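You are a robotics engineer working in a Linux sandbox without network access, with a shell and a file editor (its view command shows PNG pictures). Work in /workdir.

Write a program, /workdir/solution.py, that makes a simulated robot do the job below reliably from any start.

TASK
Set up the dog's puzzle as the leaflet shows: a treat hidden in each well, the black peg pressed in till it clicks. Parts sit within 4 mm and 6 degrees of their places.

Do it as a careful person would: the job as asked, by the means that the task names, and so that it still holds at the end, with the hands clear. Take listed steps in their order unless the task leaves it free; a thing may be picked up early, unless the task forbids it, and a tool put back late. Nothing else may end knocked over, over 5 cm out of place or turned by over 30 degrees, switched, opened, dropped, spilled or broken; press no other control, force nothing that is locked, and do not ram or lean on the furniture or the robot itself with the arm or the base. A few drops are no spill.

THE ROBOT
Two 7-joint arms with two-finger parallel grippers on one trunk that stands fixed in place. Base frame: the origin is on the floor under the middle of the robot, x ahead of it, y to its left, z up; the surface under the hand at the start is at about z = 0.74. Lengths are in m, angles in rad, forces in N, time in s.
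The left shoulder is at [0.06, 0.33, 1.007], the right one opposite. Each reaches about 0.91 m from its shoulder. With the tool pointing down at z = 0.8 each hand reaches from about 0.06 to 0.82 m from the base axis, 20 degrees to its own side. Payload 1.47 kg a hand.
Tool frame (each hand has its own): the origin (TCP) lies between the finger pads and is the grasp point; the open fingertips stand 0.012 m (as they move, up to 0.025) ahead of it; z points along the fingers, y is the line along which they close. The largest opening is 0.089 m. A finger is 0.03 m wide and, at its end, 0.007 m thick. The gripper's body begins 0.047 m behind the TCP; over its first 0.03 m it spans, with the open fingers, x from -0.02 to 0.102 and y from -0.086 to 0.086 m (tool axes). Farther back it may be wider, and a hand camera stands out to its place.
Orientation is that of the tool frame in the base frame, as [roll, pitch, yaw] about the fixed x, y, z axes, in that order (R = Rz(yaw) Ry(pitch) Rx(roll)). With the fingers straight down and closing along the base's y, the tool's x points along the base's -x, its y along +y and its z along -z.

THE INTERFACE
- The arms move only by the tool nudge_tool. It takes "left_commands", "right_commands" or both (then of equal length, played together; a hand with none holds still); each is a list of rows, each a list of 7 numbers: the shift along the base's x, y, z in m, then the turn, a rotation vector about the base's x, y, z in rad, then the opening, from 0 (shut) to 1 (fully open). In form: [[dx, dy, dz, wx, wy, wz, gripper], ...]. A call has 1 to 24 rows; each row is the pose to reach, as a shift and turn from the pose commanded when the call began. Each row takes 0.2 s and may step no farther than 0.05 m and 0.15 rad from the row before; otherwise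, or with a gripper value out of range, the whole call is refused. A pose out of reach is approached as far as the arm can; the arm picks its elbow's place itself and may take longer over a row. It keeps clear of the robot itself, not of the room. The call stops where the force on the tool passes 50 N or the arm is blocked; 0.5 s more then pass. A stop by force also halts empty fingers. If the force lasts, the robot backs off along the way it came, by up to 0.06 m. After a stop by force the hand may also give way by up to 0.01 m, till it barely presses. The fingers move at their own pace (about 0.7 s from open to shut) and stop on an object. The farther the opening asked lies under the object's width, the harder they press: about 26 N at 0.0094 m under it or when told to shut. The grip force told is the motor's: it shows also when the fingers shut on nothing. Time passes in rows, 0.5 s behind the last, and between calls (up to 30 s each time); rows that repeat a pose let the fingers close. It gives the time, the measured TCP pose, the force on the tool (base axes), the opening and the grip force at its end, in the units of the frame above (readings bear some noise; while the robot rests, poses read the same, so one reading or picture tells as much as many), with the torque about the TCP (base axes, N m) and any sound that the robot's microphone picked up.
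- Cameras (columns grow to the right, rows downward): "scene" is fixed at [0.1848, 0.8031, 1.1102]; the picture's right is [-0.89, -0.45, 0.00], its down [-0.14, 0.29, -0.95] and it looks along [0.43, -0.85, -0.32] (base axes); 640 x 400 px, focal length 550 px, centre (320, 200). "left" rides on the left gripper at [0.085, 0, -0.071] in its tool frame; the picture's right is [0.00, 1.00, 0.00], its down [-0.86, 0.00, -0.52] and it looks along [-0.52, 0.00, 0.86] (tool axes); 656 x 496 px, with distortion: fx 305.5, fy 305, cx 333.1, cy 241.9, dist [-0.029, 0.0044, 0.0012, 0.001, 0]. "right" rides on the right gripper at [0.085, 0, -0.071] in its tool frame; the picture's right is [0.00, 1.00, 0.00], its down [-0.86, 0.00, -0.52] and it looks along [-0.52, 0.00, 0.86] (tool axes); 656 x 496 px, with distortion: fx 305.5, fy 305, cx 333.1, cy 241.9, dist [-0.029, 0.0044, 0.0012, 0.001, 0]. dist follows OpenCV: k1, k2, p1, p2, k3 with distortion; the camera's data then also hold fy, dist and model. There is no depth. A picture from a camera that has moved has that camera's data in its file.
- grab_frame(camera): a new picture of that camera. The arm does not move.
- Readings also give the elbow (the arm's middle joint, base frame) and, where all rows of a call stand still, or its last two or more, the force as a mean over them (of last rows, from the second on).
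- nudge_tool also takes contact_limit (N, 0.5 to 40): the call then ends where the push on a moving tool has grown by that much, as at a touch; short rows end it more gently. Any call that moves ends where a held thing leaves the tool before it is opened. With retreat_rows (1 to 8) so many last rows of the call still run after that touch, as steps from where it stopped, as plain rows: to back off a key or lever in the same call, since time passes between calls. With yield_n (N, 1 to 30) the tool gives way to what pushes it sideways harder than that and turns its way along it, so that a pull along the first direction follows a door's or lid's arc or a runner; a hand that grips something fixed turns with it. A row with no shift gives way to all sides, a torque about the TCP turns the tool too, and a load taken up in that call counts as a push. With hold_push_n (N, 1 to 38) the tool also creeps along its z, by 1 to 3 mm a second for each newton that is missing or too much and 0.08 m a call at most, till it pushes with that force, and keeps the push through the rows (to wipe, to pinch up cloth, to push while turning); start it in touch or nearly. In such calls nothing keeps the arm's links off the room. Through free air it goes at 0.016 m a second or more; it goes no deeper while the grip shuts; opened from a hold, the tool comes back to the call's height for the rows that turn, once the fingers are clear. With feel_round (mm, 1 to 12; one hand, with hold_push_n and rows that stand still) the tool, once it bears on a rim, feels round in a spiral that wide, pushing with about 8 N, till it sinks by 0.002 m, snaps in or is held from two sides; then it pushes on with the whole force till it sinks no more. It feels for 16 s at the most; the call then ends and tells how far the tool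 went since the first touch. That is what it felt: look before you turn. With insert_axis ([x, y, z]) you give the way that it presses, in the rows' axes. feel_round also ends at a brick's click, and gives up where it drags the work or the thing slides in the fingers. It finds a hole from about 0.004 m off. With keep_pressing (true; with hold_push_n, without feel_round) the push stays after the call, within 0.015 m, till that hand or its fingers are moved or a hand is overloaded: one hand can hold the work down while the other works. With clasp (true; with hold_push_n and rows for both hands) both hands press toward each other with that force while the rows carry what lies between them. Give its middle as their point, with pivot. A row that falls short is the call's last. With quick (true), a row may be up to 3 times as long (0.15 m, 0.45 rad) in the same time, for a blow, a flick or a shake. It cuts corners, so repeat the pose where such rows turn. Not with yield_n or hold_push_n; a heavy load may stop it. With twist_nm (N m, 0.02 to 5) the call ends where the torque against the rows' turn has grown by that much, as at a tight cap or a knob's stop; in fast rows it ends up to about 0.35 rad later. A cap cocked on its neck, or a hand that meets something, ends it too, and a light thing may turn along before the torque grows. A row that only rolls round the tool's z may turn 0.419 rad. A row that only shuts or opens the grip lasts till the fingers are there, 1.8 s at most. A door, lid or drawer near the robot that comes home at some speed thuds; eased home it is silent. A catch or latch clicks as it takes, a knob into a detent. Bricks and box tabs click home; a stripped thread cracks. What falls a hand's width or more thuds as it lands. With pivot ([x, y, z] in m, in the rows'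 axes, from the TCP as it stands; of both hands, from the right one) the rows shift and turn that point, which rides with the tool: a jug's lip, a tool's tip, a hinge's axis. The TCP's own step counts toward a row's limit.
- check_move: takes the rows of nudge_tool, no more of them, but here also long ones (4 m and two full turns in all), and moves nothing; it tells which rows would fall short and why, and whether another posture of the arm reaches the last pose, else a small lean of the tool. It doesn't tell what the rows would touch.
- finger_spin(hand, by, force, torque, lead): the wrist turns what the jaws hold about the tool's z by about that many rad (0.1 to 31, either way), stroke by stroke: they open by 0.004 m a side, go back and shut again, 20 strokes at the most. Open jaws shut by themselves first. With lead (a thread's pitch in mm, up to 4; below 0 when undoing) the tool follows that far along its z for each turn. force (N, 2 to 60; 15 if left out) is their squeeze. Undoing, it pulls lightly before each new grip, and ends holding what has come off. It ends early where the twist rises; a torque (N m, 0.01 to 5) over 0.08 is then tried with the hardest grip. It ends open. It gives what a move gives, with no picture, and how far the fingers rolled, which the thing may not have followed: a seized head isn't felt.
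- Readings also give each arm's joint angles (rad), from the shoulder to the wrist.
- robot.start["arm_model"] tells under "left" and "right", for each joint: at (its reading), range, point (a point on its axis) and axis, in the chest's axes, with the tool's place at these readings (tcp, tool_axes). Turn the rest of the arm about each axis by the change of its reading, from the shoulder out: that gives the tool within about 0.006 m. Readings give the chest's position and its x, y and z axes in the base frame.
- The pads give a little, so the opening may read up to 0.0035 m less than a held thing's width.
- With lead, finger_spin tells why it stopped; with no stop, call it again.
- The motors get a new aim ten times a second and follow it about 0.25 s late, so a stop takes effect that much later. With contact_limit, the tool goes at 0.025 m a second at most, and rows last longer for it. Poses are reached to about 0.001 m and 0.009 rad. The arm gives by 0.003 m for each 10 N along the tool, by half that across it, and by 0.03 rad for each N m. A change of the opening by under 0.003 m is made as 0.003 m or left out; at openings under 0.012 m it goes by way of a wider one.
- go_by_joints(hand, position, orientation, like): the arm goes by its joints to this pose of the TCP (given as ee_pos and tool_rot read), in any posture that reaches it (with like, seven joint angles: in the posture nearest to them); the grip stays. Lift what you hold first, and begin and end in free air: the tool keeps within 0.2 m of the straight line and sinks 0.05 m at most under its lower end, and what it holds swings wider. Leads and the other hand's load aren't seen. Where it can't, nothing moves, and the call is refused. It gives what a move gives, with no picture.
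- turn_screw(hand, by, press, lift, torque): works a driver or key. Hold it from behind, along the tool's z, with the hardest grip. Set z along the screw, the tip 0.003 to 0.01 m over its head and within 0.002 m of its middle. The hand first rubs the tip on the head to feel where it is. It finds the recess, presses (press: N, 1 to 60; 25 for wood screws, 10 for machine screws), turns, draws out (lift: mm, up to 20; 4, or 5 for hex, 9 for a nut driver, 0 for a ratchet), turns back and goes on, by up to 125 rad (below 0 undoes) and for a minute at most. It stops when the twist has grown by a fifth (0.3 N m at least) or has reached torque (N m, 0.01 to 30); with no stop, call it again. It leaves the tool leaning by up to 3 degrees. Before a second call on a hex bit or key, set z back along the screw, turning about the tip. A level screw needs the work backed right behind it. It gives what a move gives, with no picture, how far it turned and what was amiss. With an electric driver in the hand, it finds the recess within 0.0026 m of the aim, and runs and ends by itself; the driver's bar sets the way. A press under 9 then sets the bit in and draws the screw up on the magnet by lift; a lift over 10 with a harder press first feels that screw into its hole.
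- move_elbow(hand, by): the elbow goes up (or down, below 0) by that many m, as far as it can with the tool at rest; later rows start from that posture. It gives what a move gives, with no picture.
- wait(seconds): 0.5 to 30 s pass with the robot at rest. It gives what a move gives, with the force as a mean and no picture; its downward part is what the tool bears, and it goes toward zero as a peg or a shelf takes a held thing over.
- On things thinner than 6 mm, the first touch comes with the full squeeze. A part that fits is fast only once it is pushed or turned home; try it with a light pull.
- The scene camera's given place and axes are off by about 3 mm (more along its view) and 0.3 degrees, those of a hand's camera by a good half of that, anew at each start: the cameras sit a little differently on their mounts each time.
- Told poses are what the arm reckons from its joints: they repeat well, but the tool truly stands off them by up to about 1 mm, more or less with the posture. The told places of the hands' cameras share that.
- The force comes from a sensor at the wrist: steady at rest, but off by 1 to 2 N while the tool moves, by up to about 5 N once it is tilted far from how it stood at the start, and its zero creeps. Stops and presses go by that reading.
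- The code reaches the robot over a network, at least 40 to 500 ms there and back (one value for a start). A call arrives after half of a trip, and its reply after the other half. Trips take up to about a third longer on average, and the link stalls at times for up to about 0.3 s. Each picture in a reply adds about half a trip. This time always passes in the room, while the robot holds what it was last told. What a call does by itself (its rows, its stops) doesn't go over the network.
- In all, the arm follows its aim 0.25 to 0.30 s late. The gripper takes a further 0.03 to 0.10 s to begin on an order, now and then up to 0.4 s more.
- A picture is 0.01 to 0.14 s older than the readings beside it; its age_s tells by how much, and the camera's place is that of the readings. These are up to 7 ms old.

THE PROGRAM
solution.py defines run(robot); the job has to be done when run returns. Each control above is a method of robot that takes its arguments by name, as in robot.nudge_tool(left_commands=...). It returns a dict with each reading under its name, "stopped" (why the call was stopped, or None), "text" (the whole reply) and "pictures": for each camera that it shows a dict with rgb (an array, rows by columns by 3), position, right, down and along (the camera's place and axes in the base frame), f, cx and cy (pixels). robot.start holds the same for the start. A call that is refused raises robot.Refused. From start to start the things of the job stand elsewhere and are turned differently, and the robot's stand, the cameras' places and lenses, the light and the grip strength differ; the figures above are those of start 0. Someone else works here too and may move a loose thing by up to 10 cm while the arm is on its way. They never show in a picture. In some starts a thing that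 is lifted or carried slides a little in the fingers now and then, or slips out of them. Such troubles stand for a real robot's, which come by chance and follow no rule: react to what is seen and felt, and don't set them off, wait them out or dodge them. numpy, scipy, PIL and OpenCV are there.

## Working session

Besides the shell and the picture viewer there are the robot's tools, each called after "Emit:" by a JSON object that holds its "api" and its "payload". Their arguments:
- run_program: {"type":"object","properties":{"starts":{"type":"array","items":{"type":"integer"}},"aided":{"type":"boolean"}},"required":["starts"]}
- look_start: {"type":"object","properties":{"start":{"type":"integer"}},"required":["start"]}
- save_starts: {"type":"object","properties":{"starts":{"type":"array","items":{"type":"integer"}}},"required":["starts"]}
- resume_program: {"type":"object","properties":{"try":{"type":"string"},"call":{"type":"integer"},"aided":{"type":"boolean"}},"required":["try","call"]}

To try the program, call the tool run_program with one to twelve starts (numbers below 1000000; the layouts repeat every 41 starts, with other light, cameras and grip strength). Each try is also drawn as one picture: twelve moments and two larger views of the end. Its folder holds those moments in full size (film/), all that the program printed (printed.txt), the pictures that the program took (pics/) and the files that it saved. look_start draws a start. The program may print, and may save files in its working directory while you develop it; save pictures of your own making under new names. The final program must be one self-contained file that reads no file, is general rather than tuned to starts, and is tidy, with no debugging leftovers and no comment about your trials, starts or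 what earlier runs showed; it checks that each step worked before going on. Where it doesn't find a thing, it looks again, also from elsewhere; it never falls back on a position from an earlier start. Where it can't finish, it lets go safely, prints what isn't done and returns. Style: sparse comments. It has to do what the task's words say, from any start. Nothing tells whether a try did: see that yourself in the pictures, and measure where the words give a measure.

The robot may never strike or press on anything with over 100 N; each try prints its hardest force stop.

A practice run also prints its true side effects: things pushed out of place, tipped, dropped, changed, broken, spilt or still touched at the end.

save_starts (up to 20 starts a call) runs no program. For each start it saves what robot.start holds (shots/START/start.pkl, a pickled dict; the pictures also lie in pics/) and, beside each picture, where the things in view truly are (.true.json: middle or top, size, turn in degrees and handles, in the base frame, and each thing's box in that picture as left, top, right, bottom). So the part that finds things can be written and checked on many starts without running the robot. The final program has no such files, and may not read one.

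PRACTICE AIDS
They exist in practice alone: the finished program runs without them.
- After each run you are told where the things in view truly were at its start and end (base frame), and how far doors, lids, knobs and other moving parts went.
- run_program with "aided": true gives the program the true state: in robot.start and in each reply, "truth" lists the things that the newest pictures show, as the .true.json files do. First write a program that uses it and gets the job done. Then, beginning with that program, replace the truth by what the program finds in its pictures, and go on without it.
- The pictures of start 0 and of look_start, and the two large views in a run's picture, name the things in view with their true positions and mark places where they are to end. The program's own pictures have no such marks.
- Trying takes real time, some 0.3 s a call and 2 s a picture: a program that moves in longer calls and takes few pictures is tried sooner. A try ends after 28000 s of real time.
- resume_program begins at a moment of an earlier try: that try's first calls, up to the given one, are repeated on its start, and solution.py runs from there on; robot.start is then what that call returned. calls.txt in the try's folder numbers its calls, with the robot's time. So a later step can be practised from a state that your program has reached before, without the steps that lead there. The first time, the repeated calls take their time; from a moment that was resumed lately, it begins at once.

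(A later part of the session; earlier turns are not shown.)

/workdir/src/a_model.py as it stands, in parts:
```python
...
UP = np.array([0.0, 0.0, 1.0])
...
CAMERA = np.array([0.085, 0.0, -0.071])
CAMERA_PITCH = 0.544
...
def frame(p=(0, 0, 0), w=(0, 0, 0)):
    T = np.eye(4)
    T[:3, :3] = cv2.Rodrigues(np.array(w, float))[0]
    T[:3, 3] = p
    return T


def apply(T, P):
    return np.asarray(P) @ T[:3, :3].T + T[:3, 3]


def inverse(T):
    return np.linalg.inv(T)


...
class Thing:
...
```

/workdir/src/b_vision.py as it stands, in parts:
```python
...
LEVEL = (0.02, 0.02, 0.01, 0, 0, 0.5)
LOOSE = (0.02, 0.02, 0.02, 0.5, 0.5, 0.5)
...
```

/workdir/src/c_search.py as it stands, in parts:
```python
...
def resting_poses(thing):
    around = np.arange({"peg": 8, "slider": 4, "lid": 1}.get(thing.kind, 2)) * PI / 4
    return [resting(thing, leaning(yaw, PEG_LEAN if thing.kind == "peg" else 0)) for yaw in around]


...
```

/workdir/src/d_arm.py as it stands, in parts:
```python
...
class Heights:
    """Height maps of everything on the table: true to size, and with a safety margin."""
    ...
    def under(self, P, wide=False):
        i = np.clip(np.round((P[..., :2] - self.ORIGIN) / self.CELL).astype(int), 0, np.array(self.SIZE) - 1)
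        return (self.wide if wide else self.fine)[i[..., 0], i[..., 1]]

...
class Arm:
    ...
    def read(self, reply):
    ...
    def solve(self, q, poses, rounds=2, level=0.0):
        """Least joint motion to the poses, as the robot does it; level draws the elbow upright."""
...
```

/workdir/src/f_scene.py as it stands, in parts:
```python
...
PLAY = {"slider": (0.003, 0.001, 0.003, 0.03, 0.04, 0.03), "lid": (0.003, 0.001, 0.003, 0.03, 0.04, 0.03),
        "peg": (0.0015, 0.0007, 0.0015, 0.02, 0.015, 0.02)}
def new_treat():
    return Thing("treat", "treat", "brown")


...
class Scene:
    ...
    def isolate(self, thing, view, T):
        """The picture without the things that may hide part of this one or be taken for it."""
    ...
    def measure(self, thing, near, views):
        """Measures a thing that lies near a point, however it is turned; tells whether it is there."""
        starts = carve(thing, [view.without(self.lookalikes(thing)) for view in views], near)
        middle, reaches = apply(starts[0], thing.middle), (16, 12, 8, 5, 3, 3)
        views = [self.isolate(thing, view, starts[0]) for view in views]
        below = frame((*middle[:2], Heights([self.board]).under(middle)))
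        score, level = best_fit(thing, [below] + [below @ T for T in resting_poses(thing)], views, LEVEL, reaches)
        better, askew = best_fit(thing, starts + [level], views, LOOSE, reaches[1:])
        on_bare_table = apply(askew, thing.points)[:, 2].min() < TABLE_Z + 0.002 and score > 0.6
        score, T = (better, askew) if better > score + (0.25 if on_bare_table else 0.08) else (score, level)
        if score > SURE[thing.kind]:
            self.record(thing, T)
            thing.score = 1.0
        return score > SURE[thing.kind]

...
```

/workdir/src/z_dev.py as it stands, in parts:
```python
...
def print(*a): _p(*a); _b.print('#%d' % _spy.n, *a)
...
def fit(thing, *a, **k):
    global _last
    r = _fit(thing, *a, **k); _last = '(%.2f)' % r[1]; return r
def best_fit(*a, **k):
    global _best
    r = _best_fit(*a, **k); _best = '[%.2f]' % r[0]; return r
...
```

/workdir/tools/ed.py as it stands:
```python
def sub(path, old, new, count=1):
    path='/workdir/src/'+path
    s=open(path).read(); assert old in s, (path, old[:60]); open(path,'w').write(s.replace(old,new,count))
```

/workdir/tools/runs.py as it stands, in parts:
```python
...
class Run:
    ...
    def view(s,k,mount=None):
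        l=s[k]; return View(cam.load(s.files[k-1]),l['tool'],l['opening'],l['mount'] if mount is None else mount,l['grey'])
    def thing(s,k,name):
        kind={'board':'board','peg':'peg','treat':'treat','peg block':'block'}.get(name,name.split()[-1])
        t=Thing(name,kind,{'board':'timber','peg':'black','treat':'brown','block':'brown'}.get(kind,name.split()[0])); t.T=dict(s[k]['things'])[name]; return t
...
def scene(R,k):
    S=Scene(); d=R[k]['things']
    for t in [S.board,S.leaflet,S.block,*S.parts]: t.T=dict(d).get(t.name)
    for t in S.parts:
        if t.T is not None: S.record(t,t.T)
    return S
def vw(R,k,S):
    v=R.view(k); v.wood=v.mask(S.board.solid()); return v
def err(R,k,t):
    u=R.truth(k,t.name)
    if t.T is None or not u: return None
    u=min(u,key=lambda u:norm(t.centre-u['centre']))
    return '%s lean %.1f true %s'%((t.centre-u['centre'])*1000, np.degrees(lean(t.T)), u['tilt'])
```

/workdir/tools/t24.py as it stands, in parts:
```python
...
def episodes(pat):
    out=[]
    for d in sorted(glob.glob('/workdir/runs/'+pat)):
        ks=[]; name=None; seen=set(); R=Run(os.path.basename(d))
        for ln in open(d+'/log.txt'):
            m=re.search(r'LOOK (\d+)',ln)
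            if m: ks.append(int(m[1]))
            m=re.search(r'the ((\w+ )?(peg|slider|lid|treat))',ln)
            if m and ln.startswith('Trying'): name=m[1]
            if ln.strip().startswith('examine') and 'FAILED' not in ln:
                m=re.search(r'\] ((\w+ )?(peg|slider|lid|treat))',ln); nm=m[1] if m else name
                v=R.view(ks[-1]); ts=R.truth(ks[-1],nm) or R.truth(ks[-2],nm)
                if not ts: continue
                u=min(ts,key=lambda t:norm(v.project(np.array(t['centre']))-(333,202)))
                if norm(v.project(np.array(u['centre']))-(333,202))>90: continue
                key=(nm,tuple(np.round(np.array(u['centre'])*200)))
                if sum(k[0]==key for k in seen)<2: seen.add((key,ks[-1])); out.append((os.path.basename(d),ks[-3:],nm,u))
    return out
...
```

View /workdir/view/a.png

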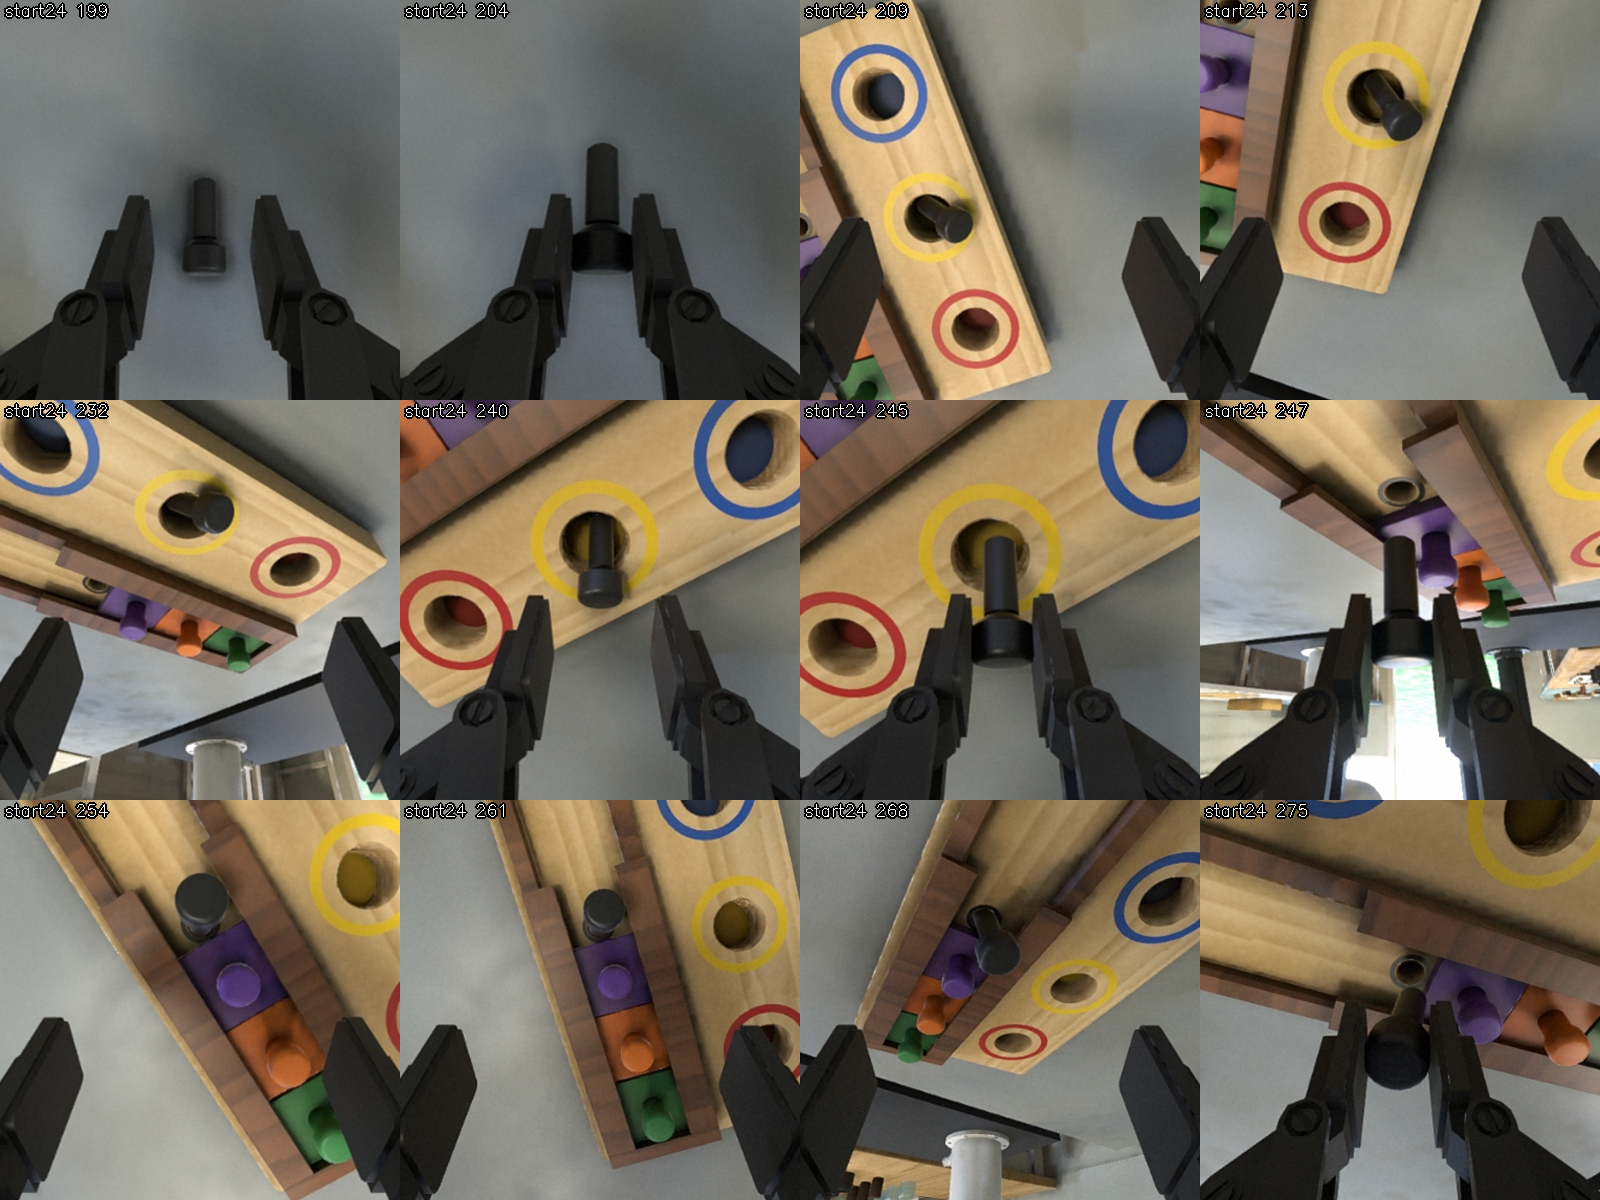

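```bash
cd /workdir/tools; nproc; cat > t34.py <<'E'
"""share of the in-hand peg fit against a supposed turn"""
from runs import *
turns=np.array([-.7,-.5,-.35,-.2,-.1,0,.1,.2,.35,.5,.7])
def cases():
    for d in sorted(glob.glob('/workdir/runs/01[7-9]_*')+glob.glob('/workdir/runs/02[0-24]_*')):
        if not os.path.exists(d+'/looks.pkl'): continue
        R=Run(os.path.basename(d))
        for k,l in enumerate(R.L,1):
            if l['load']=='peg': yield os.path.basename(d),k
def curve(v,held,colour='dark'):
    peg=Thing('peg','peg',colour); about=v.tool@frame(apply(held,UP*.045)); out=[]
    for by in turns:
        T,share=fit(peg,about@frame(w=(0,by,0))@inverse(about)@v.tool@held,[v],PLAY['peg'],(14,10,6,4,3,2),about)
        out.append(share)
    return np.array(out)
def one(c):
    R=Run(c[0]); l=R[c[1]]; v=R.view(c[1])
    return c,l['chain'],curve(v,l['held']),l['held'][:3,2]
if __name__=='__main__':
    from multiprocessing import Pool
    print(turns)
    for c,ch,s,ax in Pool(2).imap(one,list(cases())): print('%s %3d %-6s'%(c[0],c[1],ch[:5]),s,'best %.2f gain %.2f'%(turns[s.argmax()],s.max()-s[5]),ax,flush=True)
    R=Run('024_start20'); d='/workdir/runs/023_start20/pics/'; grey=view(d+'011_right').grey
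    for k in (219,222,230): print(k,curve(view(d+'%d_right'%k,.0236,grey,R[36]['mount']),R[37]['held']))
E
python t34.py
```

```text
2
[-0.7  -0.5  -0.35 -0.2  -0.1   0.    0.1   0.2   0.35  0.5   0.7 ]
017_start12  37 bring  [0.31 0.31 0.35 0.73 0.79 0.84 0.72 0.68 0.65 0.51 0.45] best 0.00 gain 0.00 [-0.56  0.   -0.83]
017_start12  38 hover  [0.27 0.31 0.38 0.59 0.63 0.67 0.76 0.65 0.52 0.46 0.45] best 0.10 gain 0.09 [-0.56  0.   -0.83]
017_start18  40 bring  [0.44 0.41 0.55 0.61 0.72 0.99 0.95 0.66 0.57 0.45 0.55] best 0.00 gain 0.00 [-0.99 -0.   -0.13]
017_start18  41 hover  [0.46 0.45 0.58 0.59 0.71 0.98 0.95 0.76 0.57 0.47 0.62] best 0.00 gain 0.00 [-0.99  0.   -0.13]
017_start18  43 bring  [0.35 0.36 0.42 0.61 0.88 0.94 0.74 0.65 0.69 0.67 0.43] best 0.00 gain 0.00 [-0.49 -0.   -0.87]
017_start18  44 hover  [0.34 0.38 0.41 0.5  0.77 0.81 0.7  0.6  0.68 0.65 0.37] best 0.00 gain 0.00 [-0.49  0.   -0.87]
017_start19  35 bring  [0.37 0.36 0.42 0.59 0.77 0.93 0.84 0.73 0.69 0.54 0.39] best 0.00 gain 0.00 [-0.56 -0.   -0.83]
017_start19  36 hover  [0.36 0.43 0.36 0.48 0.64 0.64 0.63 0.62 0.59 0.48 0.37] best 0.00 gain 0.00 [-0.56  0.   -0.83]
017_start4  36 bring  [0.35 0.32 0.36 0.56 0.77 1.   0.94 0.88 0.7  0.57 0.3 ] best 0.00 gain 0.00 [-0.95 -0.   -0.3 ]
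017_start4  37 hover  [0.34 0.43 0.45 0.58 0.65 0.68 0.84 0.87 0.71 0.53 0.43] best 0.20 gain 0.19 [-0.95 -0.   -0.3 ]
017_start4  39 bring  [0.34 0.38 0.39 0.35 0.81 0.92 0.82 0.72 0.69 0.54 0.44] best 0.00 gain 0.00 [-0.57 -0.   -0.82]
017_start4  40 hover  [0.31 0.38 0.37 0.56 0.61 0.74 0.71 0.59 0.53 0.51 0.37] best 0.00 gain 0.00 [-0.57 -0.01 -0.82]
017_start45  35 bring  [0.33 0.39 0.47 0.58 0.66 0.93 0.97 0.92 0.7  0.59 0.49] best 0.10 gain 0.03 [-0.95 -0.   -0.3 ]
017_start45  36 hover  [0.39 0.45 0.49 0.61 0.66 0.73 0.97 0.92 0.68 0.54 0.47] best 0.10 gain 0.24 [-0.95 -0.   -0.3 ]
017_start45  38 bring  [0.38 0.4  0.42 0.47 0.85 0.97 0.87 0.74 0.77 0.55 0.42] best 0.00 gain 0.00 [-0.57  0.01 -0.82]
017_start45  39 hover  [0.3  0.4  0.38 0.51 0.75 0.76 0.64 0.61 0.58 0.52 0.39] best 0.00 gain 0.00 [-0.57  0.   -0.82]
017_start7  38 bring  [0.2  0.33 0.47 0.63 0.78 1.   0.6  0.4  0.54 0.42 0.49] best 0.00 gain 0.00 [ 0.99  0.   -0.13]
017_start7  39 hover  [0.12 0.16 0.28 0.47 0.53 0.66 0.66 0.5  0.65 0.49 0.49] best 0.10 gain 0.00 [ 0.99 -0.   -0.13]
017_start7  41 bring  [0.39 0.41 0.42 0.5  0.74 0.92 0.84 0.75 0.71 0.51 0.4 ] best 0.00 gain 0.00 [-0.57  0.   -0.82]
017_start7  42 hover  [0.29 0.39 0.33 0.74 0.65 0.72 0.66 0.63 0.48 0.46 0.34] best -0.20 gain 0.02 [-0.57 -0.   -0.82]
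018_start41  33 bring  [0.19 0.32 0.44 0.62 0.76 0.98 0.61 0.42 0.51 0.43 0.49] best 0.00 gain 0.00 [ 0.99 -0.   -0.13]
018_start41  34 hover  [0.16 0.29 0.42 0.64 0.75 0.99 0.61 0.61 0.67 0.55 0.47] best 0.00 gain 0.00 [ 0.99 -0.01 -0.12]
018_start41  36 bring  [0.45 0.53 0.52 0.53 0.94 0.96 0.99 0.85 0.8  0.69 0.51] best 0.10 gain 0.03 [-0.81 -0.   -0.59]
018_start41  37 hover  [0.44 0.54 0.43 0.64 0.89 0.95 0.96 0.92 0.8  0.66 0.52] best 0.10 gain 0.00 [-0.81 -0.01 -0.59]
018_start42  35 bring  [0.36 0.36 0.45 0.53 0.9  0.99 0.86 0.75 0.77 0.62 0.35] best 0.00 gain 0.00 [-0.57  0.   -0.82]
018_start42  36 hover  [0.32 0.36 0.36 0.67 0.6  0.64 0.75 0.72 0.49 0.44 0.52] best 0.10 gain 0.11 [-0.57  0.   -0.82]
018_start44  36 bring  [0.25 0.36 0.53 0.62 0.81 0.88 0.6  0.6  0.6  0.59 0.46] best 0.00 gain 0.00 [1.   0.   0.05]
018_start44  37 hover  [0.23 0.23 0.38 0.61 0.78 1.   0.78 0.78 0.57 0.65 0.67] best 0.00 gain 0.00 [ 1.   -0.01  0.06]
018_start44  39 bring  [0.31 0.36 0.42 0.63 0.92 0.97 0.92 0.7  0.57 0.49 0.47] best 0.00 gain 0.00 [-0.64  0.01 -0.77]
018_start44  40 hover  [0.3  0.34 0.22 0.37 0.79 0.8  0.73 0.74 0.61 0.54 0.54] best 0.00 gain 0.00 [-0.64  0.02 -0.76]
018_start46  40 bring  [0.48 0.53 0.49 0.35 0.85 0.87 0.92 0.9  0.79 0.66 0.49] best 0.10 gain 0.04 [-0.81  0.   -0.59]
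018_start46  41 hover  [0.39 0.48 0.45 0.6  0.74 0.91 0.88 0.79 0.75 0.64 0.5 ] best 0.00 gain 0.00 [-0.81  0.   -0.59]
018_start47  40 bring  [0.2  0.27 0.46 0.62 0.83 1.   0.7  0.62 0.58 0.54 0.42] best 0.00 gain 0.00 [ 1.   -0.    0.05]
018_start47  41 hover  [0.23 0.34 0.45 0.61 0.79 0.99 0.58 0.57 0.52 0.53 0.58] best 0.00 gain 0.00 [ 1.   -0.01  0.05]
018_start47  43 bring  [0.32 0.2  0.42 0.5  0.86 0.96 0.79 0.72 0.6  0.52 0.48] best 0.00 gain 0.00 [-0.64 -0.   -0.77]
018_start47  44 hover  [0.34 0.39 0.4  0.49 0.9  0.87 0.79 0.79 0.6  0.51 0.44] best -0.10 gain 0.03 [-0.65 -0.   -0.76]
018_start49  35 bring  [0.54 0.5  0.49 0.66 0.73 0.88 0.77 0.51 0.48 0.48 0.36] best 0.00 gain 0.00 [ 0.93 -0.    0.36]
018_start49  36 hover  [0.55 0.52 0.44 0.64 0.74 1.   0.79 0.49 0.47 0.45 0.37] best 0.00 gain 0.00 [ 0.93 -0.    0.37]
018_start49  38 bring  [0.37 0.39 0.42 0.46 0.63 0.92 0.86 0.76 0.7  0.5  0.36] best 0.00 gain 0.00 [-0.56  0.   -0.83]
018_start49  39 hover  [0.31 0.41 0.42 0.7  0.7  0.75 0.65 0.55 0.56 0.42 0.32] best 0.00 gain 0.00 [-0.57 -0.   -0.82]
018_start50  44 bring  [0.25 0.33 0.5  0.63 0.81 1.   0.59 0.6  0.5  0.63 0.49] best 0.00 gain 0.00 [1.   0.01 0.05]
018_start50  45 hover  [0.26 0.39 0.43 0.64 0.79 1.   0.66 0.54 0.56 0.59 0.54] best 0.00 gain 0.00 [ 1.   -0.    0.06]
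018_start50  47 bring  [0.35 0.43 0.5  0.55 0.86 0.95 0.86 0.68 0.7  0.68 0.47] best 0.00 gain 0.00 [-0.73 -0.   -0.68]
018_start50  48 hover  [0.4  0.43 0.4  0.61 0.94 0.93 0.75 0.7  0.67 0.65 0.47] best -0.10 gain 0.01 [-0.73 -0.   -0.68]
018_start52  34 bring  [0.38 0.38 0.44 0.52 0.86 0.99 0.84 0.67 0.68 0.66 0.39] best 0.00 gain 0.00 [-0.49  0.   -0.87]
018_start52  35 hover  [0.24 0.38 0.4  0.43 0.55 0.64 0.5  0.52 0.47 0.46 0.33] best 0.00 gain 0.00 [-0.49  0.   -0.87]
019_start53  48 bring  [0.24 0.27 0.28 0.75 0.76 0.67 0.64 0.61 0.45 0.29 0.26] best -0.10 gain 0.10 [-0.57 -0.   -0.82]
019_start53  49 hover  [0.35 0.34 0.37 0.51 0.4  0.49 0.54 0.56 0.6  0.48 0.46] best 0.35 gain 0.10 [-0.57 -0.   -0.82]
019_start54  44 bring  [0.31 0.46 0.59 0.67 0.71 0.94 0.94 0.76 0.48 0.46 0.57] best 0.00 gain 0.00 [-0.99  0.   -0.12]
019_start54  45 hover  [0.14 0.35 0.5  0.56 1.   0.95 0.94 0.72 0.55 0.47 0.57] best -0.10 gain 0.05 [-0.99  0.01 -0.12]
019_start54  47 bring  [0.33 0.37 0.41 0.73 0.85 0.89 0.83 0.71 0.64 0.46 0.38] best 0.00 gain 0.00 [-0.57  0.   -0.82]
019_start54  48 hover  [0.33 0.4  0.42 0.58 0.69 0.63 0.67 0.61 0.5  0.45 0.31] best -0.10 gain 0.07 [-0.57  0.   -0.82]
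019_start56  34 bring  [0.13 0.17 0.27 0.34 0.41 0.46 0.5  0.44 0.55 0.47 0.55] best 0.70 gain 0.09 [ 0.99 -0.   -0.14]
019_start56  35 hover  [0.18 0.28 0.37 0.58 0.77 0.99 0.66 0.63 0.6  0.5  0.48] best 0.00 gain 0.00 [ 0.99  0.   -0.14]
019_start56  37 bring  [0.34 0.38 0.45 0.71 0.81 0.86 0.84 0.68 0.54 0.45 0.38] best 0.00 gain 0.00 [-0.57  0.   -0.82]
019_start56  38 hover  [0.32 0.36 0.39 0.5  0.56 0.7  0.71 0.66 0.59 0.49 0.47] best 0.10 gain 0.02 [-0.57  0.   -0.82]
019_start57  35 bring  [0.4  0.45 0.49 0.46 0.89 0.92 0.82 0.7  0.67 0.7  0.49] best 0.00 gain 0.00 [-0.73  0.   -0.68]
019_start57  36 hover  [0.38 0.38 0.42 0.63 0.95 0.86 0.71 0.7  0.63 0.68 0.44] best -0.10 gain 0.09 [-0.73 -0.01 -0.68]
019_start58  35 bring  [0.44 0.47 0.55 0.52 0.96 0.98 0.98 0.79 0.79 0.64 0.58] best 0.10 gain 0.00 [-0.81  0.   -0.59]
019_start58  36 hover  [0.41 0.51 0.55 0.65 0.93 0.95 0.93 0.8  0.79 0.6  0.52] best 0.00 gain 0.00 [-0.81  0.   -0.59]
019_start59  43 bring  [0.43 0.42 0.58 0.6  0.71 0.97 0.94 0.67 0.55 0.46 0.39] best 0.00 gain 0.00 [-0.99  0.   -0.13]
019_start59  44 hover  [0.31 0.47 0.57 0.59 0.71 0.98 0.95 0.76 0.55 0.46 0.65] best 0.00 gain 0.00 [-0.99  0.   -0.13]
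019_start59  46 bring  [0.36 0.35 0.41 0.71 0.9  0.97 0.75 0.68 0.68 0.71 0.4 ] best 0.00 gain 0.00 [-0.49 -0.   -0.87]
019_start59  47 hover  [0.26 0.37 0.37 0.38 0.65 0.75 0.63 0.69 0.55 0.59 0.35] best 0.00 gain 0.00 [-0.5  -0.   -0.87]
019_start60  35 bring  [0.37 0.39 0.45 0.47 0.6  0.98 0.89 0.81 0.78 0.57 0.46] best 0.00 gain 0.00 [-0.56  0.   -0.83]
019_start60  36 hover  [0.3  0.33 0.35 0.48 0.67 0.78 0.71 0.65 0.58 0.48 0.43] best 0.00 gain 0.00 [-0.57 -0.01 -0.82]
020_start41  33 bring  [0.18 0.32 0.43 0.63 0.78 1.   0.63 0.62 0.52 0.38 0.46] best 0.00 gain 0.00 [ 0.99 -0.01 -0.13]
020_start41  34 hover  [0.2  0.27 0.43 0.69 0.76 0.85 0.62 0.61 0.65 0.52 0.54] best 0.00 gain 0.00 [ 0.99 -0.01 -0.12]
020_start41  36 bring  [0.35 0.41 0.41 0.68 0.85 0.92 0.79 0.75 0.67 0.48 0.36] best 0.00 gain 0.00 [-0.57 -0.   -0.82]
020_start41  37 hover  [0.38 0.39 0.38 0.42 0.64 0.69 0.68 0.57 0.55 0.48 0.34] best 0.00 gain 0.00 [-0.57 -0.01 -0.82]
020_start45  48 bring  [0.34 0.11 0.47 0.57 0.69 0.99 0.97 0.9  0.7  0.61 0.49] best 0.00 gain 0.00 [-0.95  0.   -0.3 ]
020_start45  49 hover  [0.37 0.47 0.49 0.62 0.66 0.7  0.95 0.92 0.67 0.54 0.25] best 0.10 gain 0.24 [-0.95  0.   -0.3 ]
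020_start45  51 bring  [0.37 0.37 0.4  0.5  0.87 0.92 0.78 0.74 0.71 0.48 0.38] best 0.00 gain 0.00 [-0.57 -0.   -0.82]
020_start45  60 bring  [0.36 0.38 0.4  0.65 0.95 0.97 0.97 0.74 0.61 0.59 0.55] best 0.00 gain 0.00 [-0.64 -0.   -0.76]
020_start45  61 hover  [0.34 0.38 0.4  0.5  0.58 0.65 0.64 0.7  0.59 0.54 0.44] best 0.20 gain 0.05 [-0.65  0.   -0.76]
020_start48  38 bring  [0.16 0.28 0.42 0.59 0.67 0.89 0.61 0.59 0.48 0.34 0.43] best 0.00 gain 0.00 [ 0.99  0.   -0.13]
020_start48  44 bring  [0.35 0.37 0.45 0.54 0.94 0.91 0.91 0.75 0.62 0.58 0.52] best -0.10 gain 0.02 [-0.64  0.   -0.77]
020_start48  45 hover  [0.36 0.4  0.49 0.55 0.88 0.91 0.79 0.74 0.55 0.52 0.53] best 0.00 gain 0.00 [-0.65 -0.01 -0.76]
020_start55  42 bring  [0.36 0.44 0.49 0.6  0.65 0.71 0.97 0.93 0.67 0.54 0.42] best 0.10 gain 0.26 [-0.95 -0.   -0.31]
020_start55  43 hover  [0.36 0.45 0.45 0.6  0.65 0.81 0.94 0.91 0.68 0.49 0.44] best 0.10 gain 0.13 [-0.95  0.   -0.31]
020_start55  45 bring  [0.32 0.37 0.22 0.56 0.94 0.96 0.81 0.71 0.6  0.52 0.51] best 0.00 gain 0.00 [-0.65  0.   -0.76]
020_start55  46 hover  [0.37 0.36 0.32 0.41 0.84 0.78 0.69 0.73 0.59 0.5  0.37] best -0.10 gain 0.06 [-0.65  0.01 -0.76]
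020_start59  33 bring  [0.45 0.41 0.59 0.59 0.7  0.99 0.95 0.75 0.56 0.46 0.45] best 0.00 gain 0.00 [-0.99  0.   -0.13]
020_start60  35 bring  [0.37 0.4  0.43 0.47 0.58 0.97 0.87 0.78 0.74 0.6  0.44] best 0.00 gain 0.00 [-0.56  0.   -0.83]
020_start60  36 hover  [0.3  0.29 0.47 0.57 0.74 0.8  0.69 0.65 0.59 0.49 0.45] best 0.00 gain 0.00 [-0.57 -0.01 -0.82]
021_start42  35 bring  [0.41 0.35 0.47 0.46 0.47 0.67 0.5  0.52 0.25 0.3  0.  ] best 0.00 gain 0.00 [-0.99 -0.   -0.13]
021_start42  41 bring  [0.37 0.38 0.44 0.48 0.81 0.97 0.85 0.68 0.68 0.69 0.42] best 0.00 gain 0.00 [-0.48  0.   -0.88]
021_start42  51 bring  [0.47 0.41 0.55 0.62 0.69 0.92 0.95 0.75 0.62 0.5  0.61] best 0.10 gain 0.03 [-0.99 -0.   -0.13]
021_start42  52 hover  [0.29 0.49 0.34 0.58 0.72 0.98 0.95 0.8  0.68 0.37 0.62] best 0.00 gain 0.00 [-0.99 -0.01 -0.13]
021_start42  54 bring  [0.36 0.36 0.42 0.53 0.86 0.98 0.88 0.78 0.75 0.54 0.38] best 0.00 gain 0.00 [-0.56  0.   -0.83]
021_start42  55 hover  [0.34 0.37 0.41 0.47 0.47 0.66 0.69 0.73 0.54 0.53 0.5 ] best 0.20 gain 0.07 [-0.56 -0.   -0.83]
021_start43  46 bring  [0.36 0.36 0.4  0.44 0.75 0.96 0.89 0.79 0.62 0.52 0.53] best 0.00 gain 0.00 [-0.64 -0.   -0.77]
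021_start43  47 hover  [0.34 0.36 0.39 0.45 0.58 0.63 0.61 0.67 0.58 0.54 0.54] best 0.20 gain 0.04 [-0.65 -0.01 -0.76]
021_start44  39 bring  [0.34 0.44 0.44 0.72 0.87 0.91 0.86 0.86 0.79 0.62 0.56] best 0.00 gain 0.00 [ 0.99 -0.   -0.13]
021_start44  48 bring  [0.31 0.35 0.36 0.39 0.76 0.92 0.79 0.71 0.69 0.52 0.42] best 0.00 gain 0.00 [-0.57  0.   -0.82]
021_start44  49 hover  [0.23 0.32 0.34 0.41 0.71 0.73 0.75 0.7  0.71 0.7  0.44] best 0.10 gain 0.02 [-0.57  0.   -0.82]
021_start59  76 bring  [0.3  0.34 0.39 0.45 0.62 0.94 0.94 0.76 0.59 0.55 0.49] best 0.00 gain 0.00 [-0.65  0.   -0.76]
021_start59  77 hover  [0.37 0.34 0.36 0.52 0.74 0.78 0.72 0.73 0.64 0.59 0.49] best 0.00 gain 0.00 [-0.65 -0.   -0.76]
022_start46  43 bring  [0.67 0.62 0.61 0.6  0.57 0.59 0.59 0.6  0.61 0.58 0.51] best -0.70 gain 0.09 [ 0.02  0.99 -0.13]
022_start46  49 bring  [0.35 0.38 0.49 0.63 0.74 1.   0.77 0.51 0.49 0.48 0.59] best 0.00 gain 0.00 [0.98 0.   0.22]
022_start46  50 hover  [0.38 0.39 0.48 0.65 0.75 1.   0.85 0.55 0.51 0.45 0.49] best 0.00 gain 0.00 [ 0.97 -0.01  0.23]
022_start46  52 bring  [0.28 0.35 0.38 0.75 0.91 0.99 0.81 0.6  0.61 0.53 0.46] best 0.00 gain 0.00 [-0.65 -0.   -0.76]
022_start46  53 hover  [0.3  0.33 0.37 0.42 0.58 0.66 0.68 0.68 0.61 0.63 0.45] best 0.10 gain 0.02 [-0.65 -0.01 -0.76]
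022_start47  35 bring  [0.57 0.6  0.6  0.58 0.6  0.6  0.6  0.6  0.57 0.59 0.53] best 0.00 gain 0.00 [ 0.02 -0.99 -0.13]
022_start47  36 hover  [0.62 0.64 0.65 0.67 0.67 0.68 0.68 0.7  0.68 0.71 0.72] best 0.70 gain 0.04 [ 0.03 -0.99 -0.12]
022_start47  38 bring  [0.33 0.36 0.43 0.68 0.97 0.93 0.81 0.73 0.62 0.54 0.5 ] best -0.10 gain 0.05 [-0.65 -0.   -0.76]
022_start47  39 hover  [0.36 0.38 0.41 0.53 0.9  0.87 0.8  0.77 0.59 0.51 0.45] best -0.10 gain 0.03 [-0.65 -0.   -0.76]
022_start49  35 bring  [0.66 0.91 0.93 0.93 0.94 0.92 0.94 0.93 0.93 0.94 0.93] best 0.50 gain 0.02 [ 0.06  0.99 -0.12]
022_start49  36 hover  [0.68 0.94 0.92 0.91 0.91 0.85 0.85 0.85 0.85 0.8  0.79] best -0.50 gain 0.09 [ 0.05  0.99 -0.12]
022_start49  38 bring  [0.36 0.38 0.41 0.46 0.89 0.93 0.77 0.76 0.68 0.48 0.35] best 0.00 gain 0.00 [-0.58  0.   -0.82]
022_start49  47 bring  [0.35 0.38 0.41 0.41 0.84 0.96 0.85 0.76 0.62 0.51 0.52] best 0.00 gain 0.00 [-0.64  0.   -0.76]
022_start49  48 hover  [0.33 0.38 0.39 0.64 0.89 0.86 0.78 0.77 0.65 0.54 0.35] best -0.10 gain 0.03 [-0.65 -0.01 -0.76]
022_start50  54 bring  [0.46 0.55 0.58 0.6  0.64 0.66 0.65 0.65 0.66 0.68 0.7 ] best 0.70 gain 0.04 [ 0.   -0.99 -0.13]
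022_start51  36 bring  [0.28 0.33 0.35 0.39 0.81 0.86 0.74 0.66 0.56 0.43 0.37] best 0.00 gain 0.00 [-0.64  0.   -0.76]
022_start51  42 bring  [0.25 0.28 0.34 0.4  0.76 0.83 0.76 0.57 0.44 0.4  0.26] best 0.00 gain 0.00 [-0.65  0.   -0.76]
022_start51  49 bring  [0.29 0.7  0.65 0.59 0.61 0.7  0.58 0.4  0.25 0.34 0.26] best -0.50 gain 0.00 [ 0.47  0.   -0.88]
022_start51  50 hover  [0.18 0.57 0.79 0.75 0.64 0.4  0.36 0.42 0.32 0.25 0.25] best -0.35 gain 0.39 [ 0.47  0.   -0.88]
022_start52  39 bring  [0.7  0.72 0.68 0.7  0.72 0.7  0.69 0.66 0.66 0.65 0.65] best -0.10 gain 0.02 [-0.    0.99 -0.13]
022_start52  40 hover  [0.87 0.92 0.92 0.94 0.93 0.93 0.94 0.95 0.95 0.94 0.92] best 0.20 gain 0.02 [ 0.01  0.99 -0.12]
022_start52  42 bring  [0.34 0.36 0.41 0.48 0.81 0.94 0.82 0.73 0.55 0.5  0.53] best 0.00 gain 0.00 [-0.65 -0.   -0.76]
022_start52  48 bring  [0.43 0.45 0.56 0.65 0.87 0.96 0.94 0.63 0.55 0.49 0.48] best 0.00 gain 0.00 [-0.99  0.   -0.13]
022_start52  57 bring  [0.38 0.39 0.44 0.75 0.76 0.98 0.88 0.71 0.61 0.59 0.36] best 0.00 gain 0.00 [-0.49 -0.   -0.87]
022_start52  58 hover  [0.31 0.37 0.37 0.3  0.54 0.62 0.46 0.49 0.45 0.43 0.35] best 0.00 gain 0.00 [-0.49 -0.02 -0.87]
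022_start53  49 bring  [0.02 0.13 0.16 0.2  0.47 0.45 0.34 0.36 0.15 0.12 0.1 ] best -0.10 gain 0.03 [-0.57 -0.   -0.82]
022_start53  50 hover  [0.33 0.38 0.37 0.48 0.42 0.56 0.5  0.57 0.57 0.51 0.46] best 0.35 gain 0.01 [-0.57 -0.   -0.82]
022_start54  71 bring  [0.91 0.67 0.68 0.68 0.68 0.69 0.69 0.69 0.62 0.57 0.58] best -0.70 gain 0.22 [-0.   -0.99 -0.13]
022_start54  72 hover  [0.71 0.73 0.72 0.97 0.69 0.67 0.69 0.68 0.71 0.71 0.74] best -0.20 gain 0.30 [ 0.04 -1.   -0.08]
022_start54  74 bring  [0.34 0.36 0.42 0.75 0.8  0.89 0.78 0.64 0.58 0.51 0.39] best 0.00 gain 0.00 [-0.61 -0.01 -0.79]
022_start54  80 bring  [0.44 0.41 0.5  0.61 0.68 0.72 0.94 0.77 0.58 0.49 0.56] best 0.10 gain 0.22 [-0.99 -0.   -0.13]
022_start54  81 hover  [0.37 0.48 0.58 0.56 0.72 0.99 0.94 0.79 0.66 0.36 0.59] best 0.00 gain 0.00 [-0.99 -0.   -0.13]
022_start54  84 bring  [0.36 0.35 0.41 0.46 0.74 0.95 0.85 0.75 0.62 0.54 0.54] best 0.00 gain 0.00 [-0.64 -0.   -0.77]
022_start54  85 hover  [0.3  0.34 0.39 0.48 0.66 0.71 0.7  0.65 0.56 0.51 0.47] best 0.00 gain 0.00 [-0.64 -0.01 -0.76]
024_start20  33 bring  [0.4  0.37 0.51 0.65 0.79 0.96 0.67 0.57 0.5  0.5  0.44] best 0.00 gain 0.00 [ 0.98 -0.    0.22]
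024_start20  34 hover  [0.36 0.39 0.44 0.65 0.77 0.99 0.59 0.5  0.48 0.46 0.47] best 0.00 gain 0.00 [ 0.97 -0.01  0.22]
024_start20  36 bring  [0.34 0.38 0.39 0.41 0.63 0.96 0.83 0.71 0.58 0.46 0.45] best 0.00 gain 0.00 [-0.64 -0.   -0.77]
024_start20  37 hover  [0.34 0.38 0.38 0.46 0.7  0.76 0.78 0.72 0.61 0.54 0.43] best 0.10 gain 0.02 [-0.64  0.   -0.77]
024_start24  43 bring  [0.35 0.38 0.43 0.53 0.91 0.99 0.85 0.65 0.67 0.68 0.34] best 0.00 gain 0.00 [-0.49 -0.   -0.87]
024_start24  44 hover  [0.31 0.38 0.38 0.3  0.46 0.72 0.57 0.62 0.53 0.5  0.39] best 0.00 gain 0.00 [-0.49 -0.   -0.87]
024_start25  33 bring  [0.47 0.4  0.48 0.55 0.67 0.69 0.93 0.79 0.73 0.49 0.61] best 0.10 gain 0.24 [-0.99  0.   -0.13]
024_start25  34 hover  [0.37 0.48 0.56 0.62 0.61 0.95 0.95 0.78 0.67 0.43 0.61] best 0.00 gain 0.00 [-0.99  0.   -0.13]
024_start25  36 bring  [0.34 0.35 0.51 0.64 0.92 0.99 0.89 0.71 0.74 0.63 0.38] best 0.00 gain 0.00 [-0.49 -0.   -0.87]
024_start25  37 hover  [0.25 0.3  0.3  0.38 0.56 0.71 0.57 0.69 0.53 0.49 0.42] best 0.00 gain 0.00 [-0.49 -0.   -0.87]
024_start26  41 bring  [0.18 0.32 0.47 0.62 0.78 0.99 0.61 0.61 0.45 0.41 0.51] best 0.00 gain 0.00 [ 0.99 -0.   -0.13]
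024_start26  47 bring  [0.25 0.36 0.44 0.63 0.97 0.96 0.86 0.75 0.58 0.54 0.42] best -0.10 gain 0.01 [-0.64 -0.   -0.76]
024_start26  48 hover  [0.35 0.37 0.41 0.54 0.7  0.74 0.72 0.7  0.54 0.47 0.37] best 0.00 gain 0.00 [-0.65 -0.   -0.76]
219 [0.62 0.9  0.77 0.46 0.37 0.31 0.31 0.3  0.35 0.43 0.26]
222 [0.51 0.66 0.7  0.49 0.45 0.48 0.46 0.53 0.55 0.52 0.46]
230 [0.61 0.72 0.49 0.26 0.42 0.37 0.38 0.41 0.3  0.29 0.29]
```

```bash
cd /workdir/tools; cp -r ../src ../old/src7b; python - <<'E'
from ed import sub
sub('f_scene.py','''        middle, reaches = apply(starts[0], thing.middle), (16, 12, 8, 5, 3, 3)
        views = [self.isolate(thing, view, starts[0]) for view in views]
        below = frame((*middle[:2], Heights([self.board]).under(middle)))
        score, level = best_fit(thing, [below] + [below @ T for T in resting_poses(thing)], views, LEVEL, reaches)
        better, askew = best_fit(thing, starts + [level], views, LOOSE, reaches[1:])
''','''        middle, reaches = apply(starts[0], thing.middle), (16, 12, 8, 5, 3, 3)
        below = frame((*middle[:2], Heights([self.board]).under(middle)))
        score, level = best_fit(thing, [below] + [below @ T for T in resting_poses(thing)],
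                                [self.isolate(thing, view, below) for view in views], LEVEL, reaches)
        better, askew = best_fit(thing, starts + [level],
                                 [self.isolate(thing, view, starts[0]) for view in views], LOOSE, reaches[1:])
''')
E
cat > t35.py <<'E'
"""examine sets from the logs, measured again"""
from runs import *
import re
def cases(pats):
    for p in pats:
      for d in sorted(glob.glob('/workdir/runs/'+p)):
        if not os.path.exists(d+'/looks.pkl'): continue
        last=[]; name=None
        lines=open(d+'/log.txt').read().split('\n')
        for i,l in enumerate(lines):
            m=re.match(r'#\d+ LOOK (\d+) \w+ view_of<examine',l)
            if m: last.append(int(m[1]))
            m=re.match(r'\s+examine (True|False) \[([\d.]+)\] (None|\w+ slider|\w+ lid|peg|treat)',l)
            if m and len(last)>=3: yield os.path.basename(d),tuple(last[-3:]),m[1],m[2],m[3],l[l.find('lean'):]
def one(c):
    R=Run(c[0]); ks=c[1]; S=scene(R,ks[1]); name=c[4]
    if name=='None': name=[t.name for t in S.parts if t.T is None]; name=name[0] if name else 'treat'
    t=new_treat() if name=='treat' else [t for t in S.parts if t.name==name][0]
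    S.riding.pop(t,None); t.T=None
    vs=[vw(R,k,S) for k in ks]
    A=np.zeros((3,3)); b=np.zeros(3)
    for v in vs:
        d=v.tool[:3,:3]@(-np.sin(CAMERA_PITCH-.13),0,np.cos(CAMERA_PITCH-.13)); P=np.eye(3)-np.outer(d,d); A+=P; b+=P@apply(v.tool,CAMERA)
    ok=S.measure(t,np.linalg.solve(A,b),vs)
    return '%s %s %s was %s %s %s\n      now %s %s'%(c[0],ks[0],name,c[2],c[3],c[5],ok,err(R,ks[2],t))
if __name__=='__main__':
    from multiprocessing import Pool
    C=list(cases(sys.argv[2:]))[:int(sys.argv[1])]
    for o in Pool(2).imap(one,C): print(o,flush=True)
E
python t35.py 8 024_start24
```

```text
024_start24 30 orange slider was True 0.96 lean 0.0 | err [ 0.99  0.73 -0.24] yaw -30.0 tilt 0
      now True [ 0.99  0.73 -0.24] lean 0.0 true 0
024_start24 67 purple slider was False 0.28 e
      now True [-0.88 -0.19 -0.16] lean 0.0 true 0
024_start24 71 purple slider was False 0.25 e
      now True [-1.2  -0.25 -0.16] lean 0.0 true 0
024_start24 75 purple slider was False 0.25 e
      now True [-0.77 -0.17 -0.16] lean 0.0 true 0
024_start24 82 purple slider was False 0.21 e
      now True [-0.92 -0.2  -0.16] lean 0.0 true 0
024_start24 86 purple slider was False 0.26 e
      now True [-0.79 -0.17 -0.16] lean 0.0 true 0
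024_start24 91 purple slider was False 0.28 e
      now True [-0.73 -0.16 -0.16] lean 0.0 true 0
024_start24 98 purple slider was False 0.27 e
      now True [-1.07 -0.23 -0.16] lean 0.0 true 0
```

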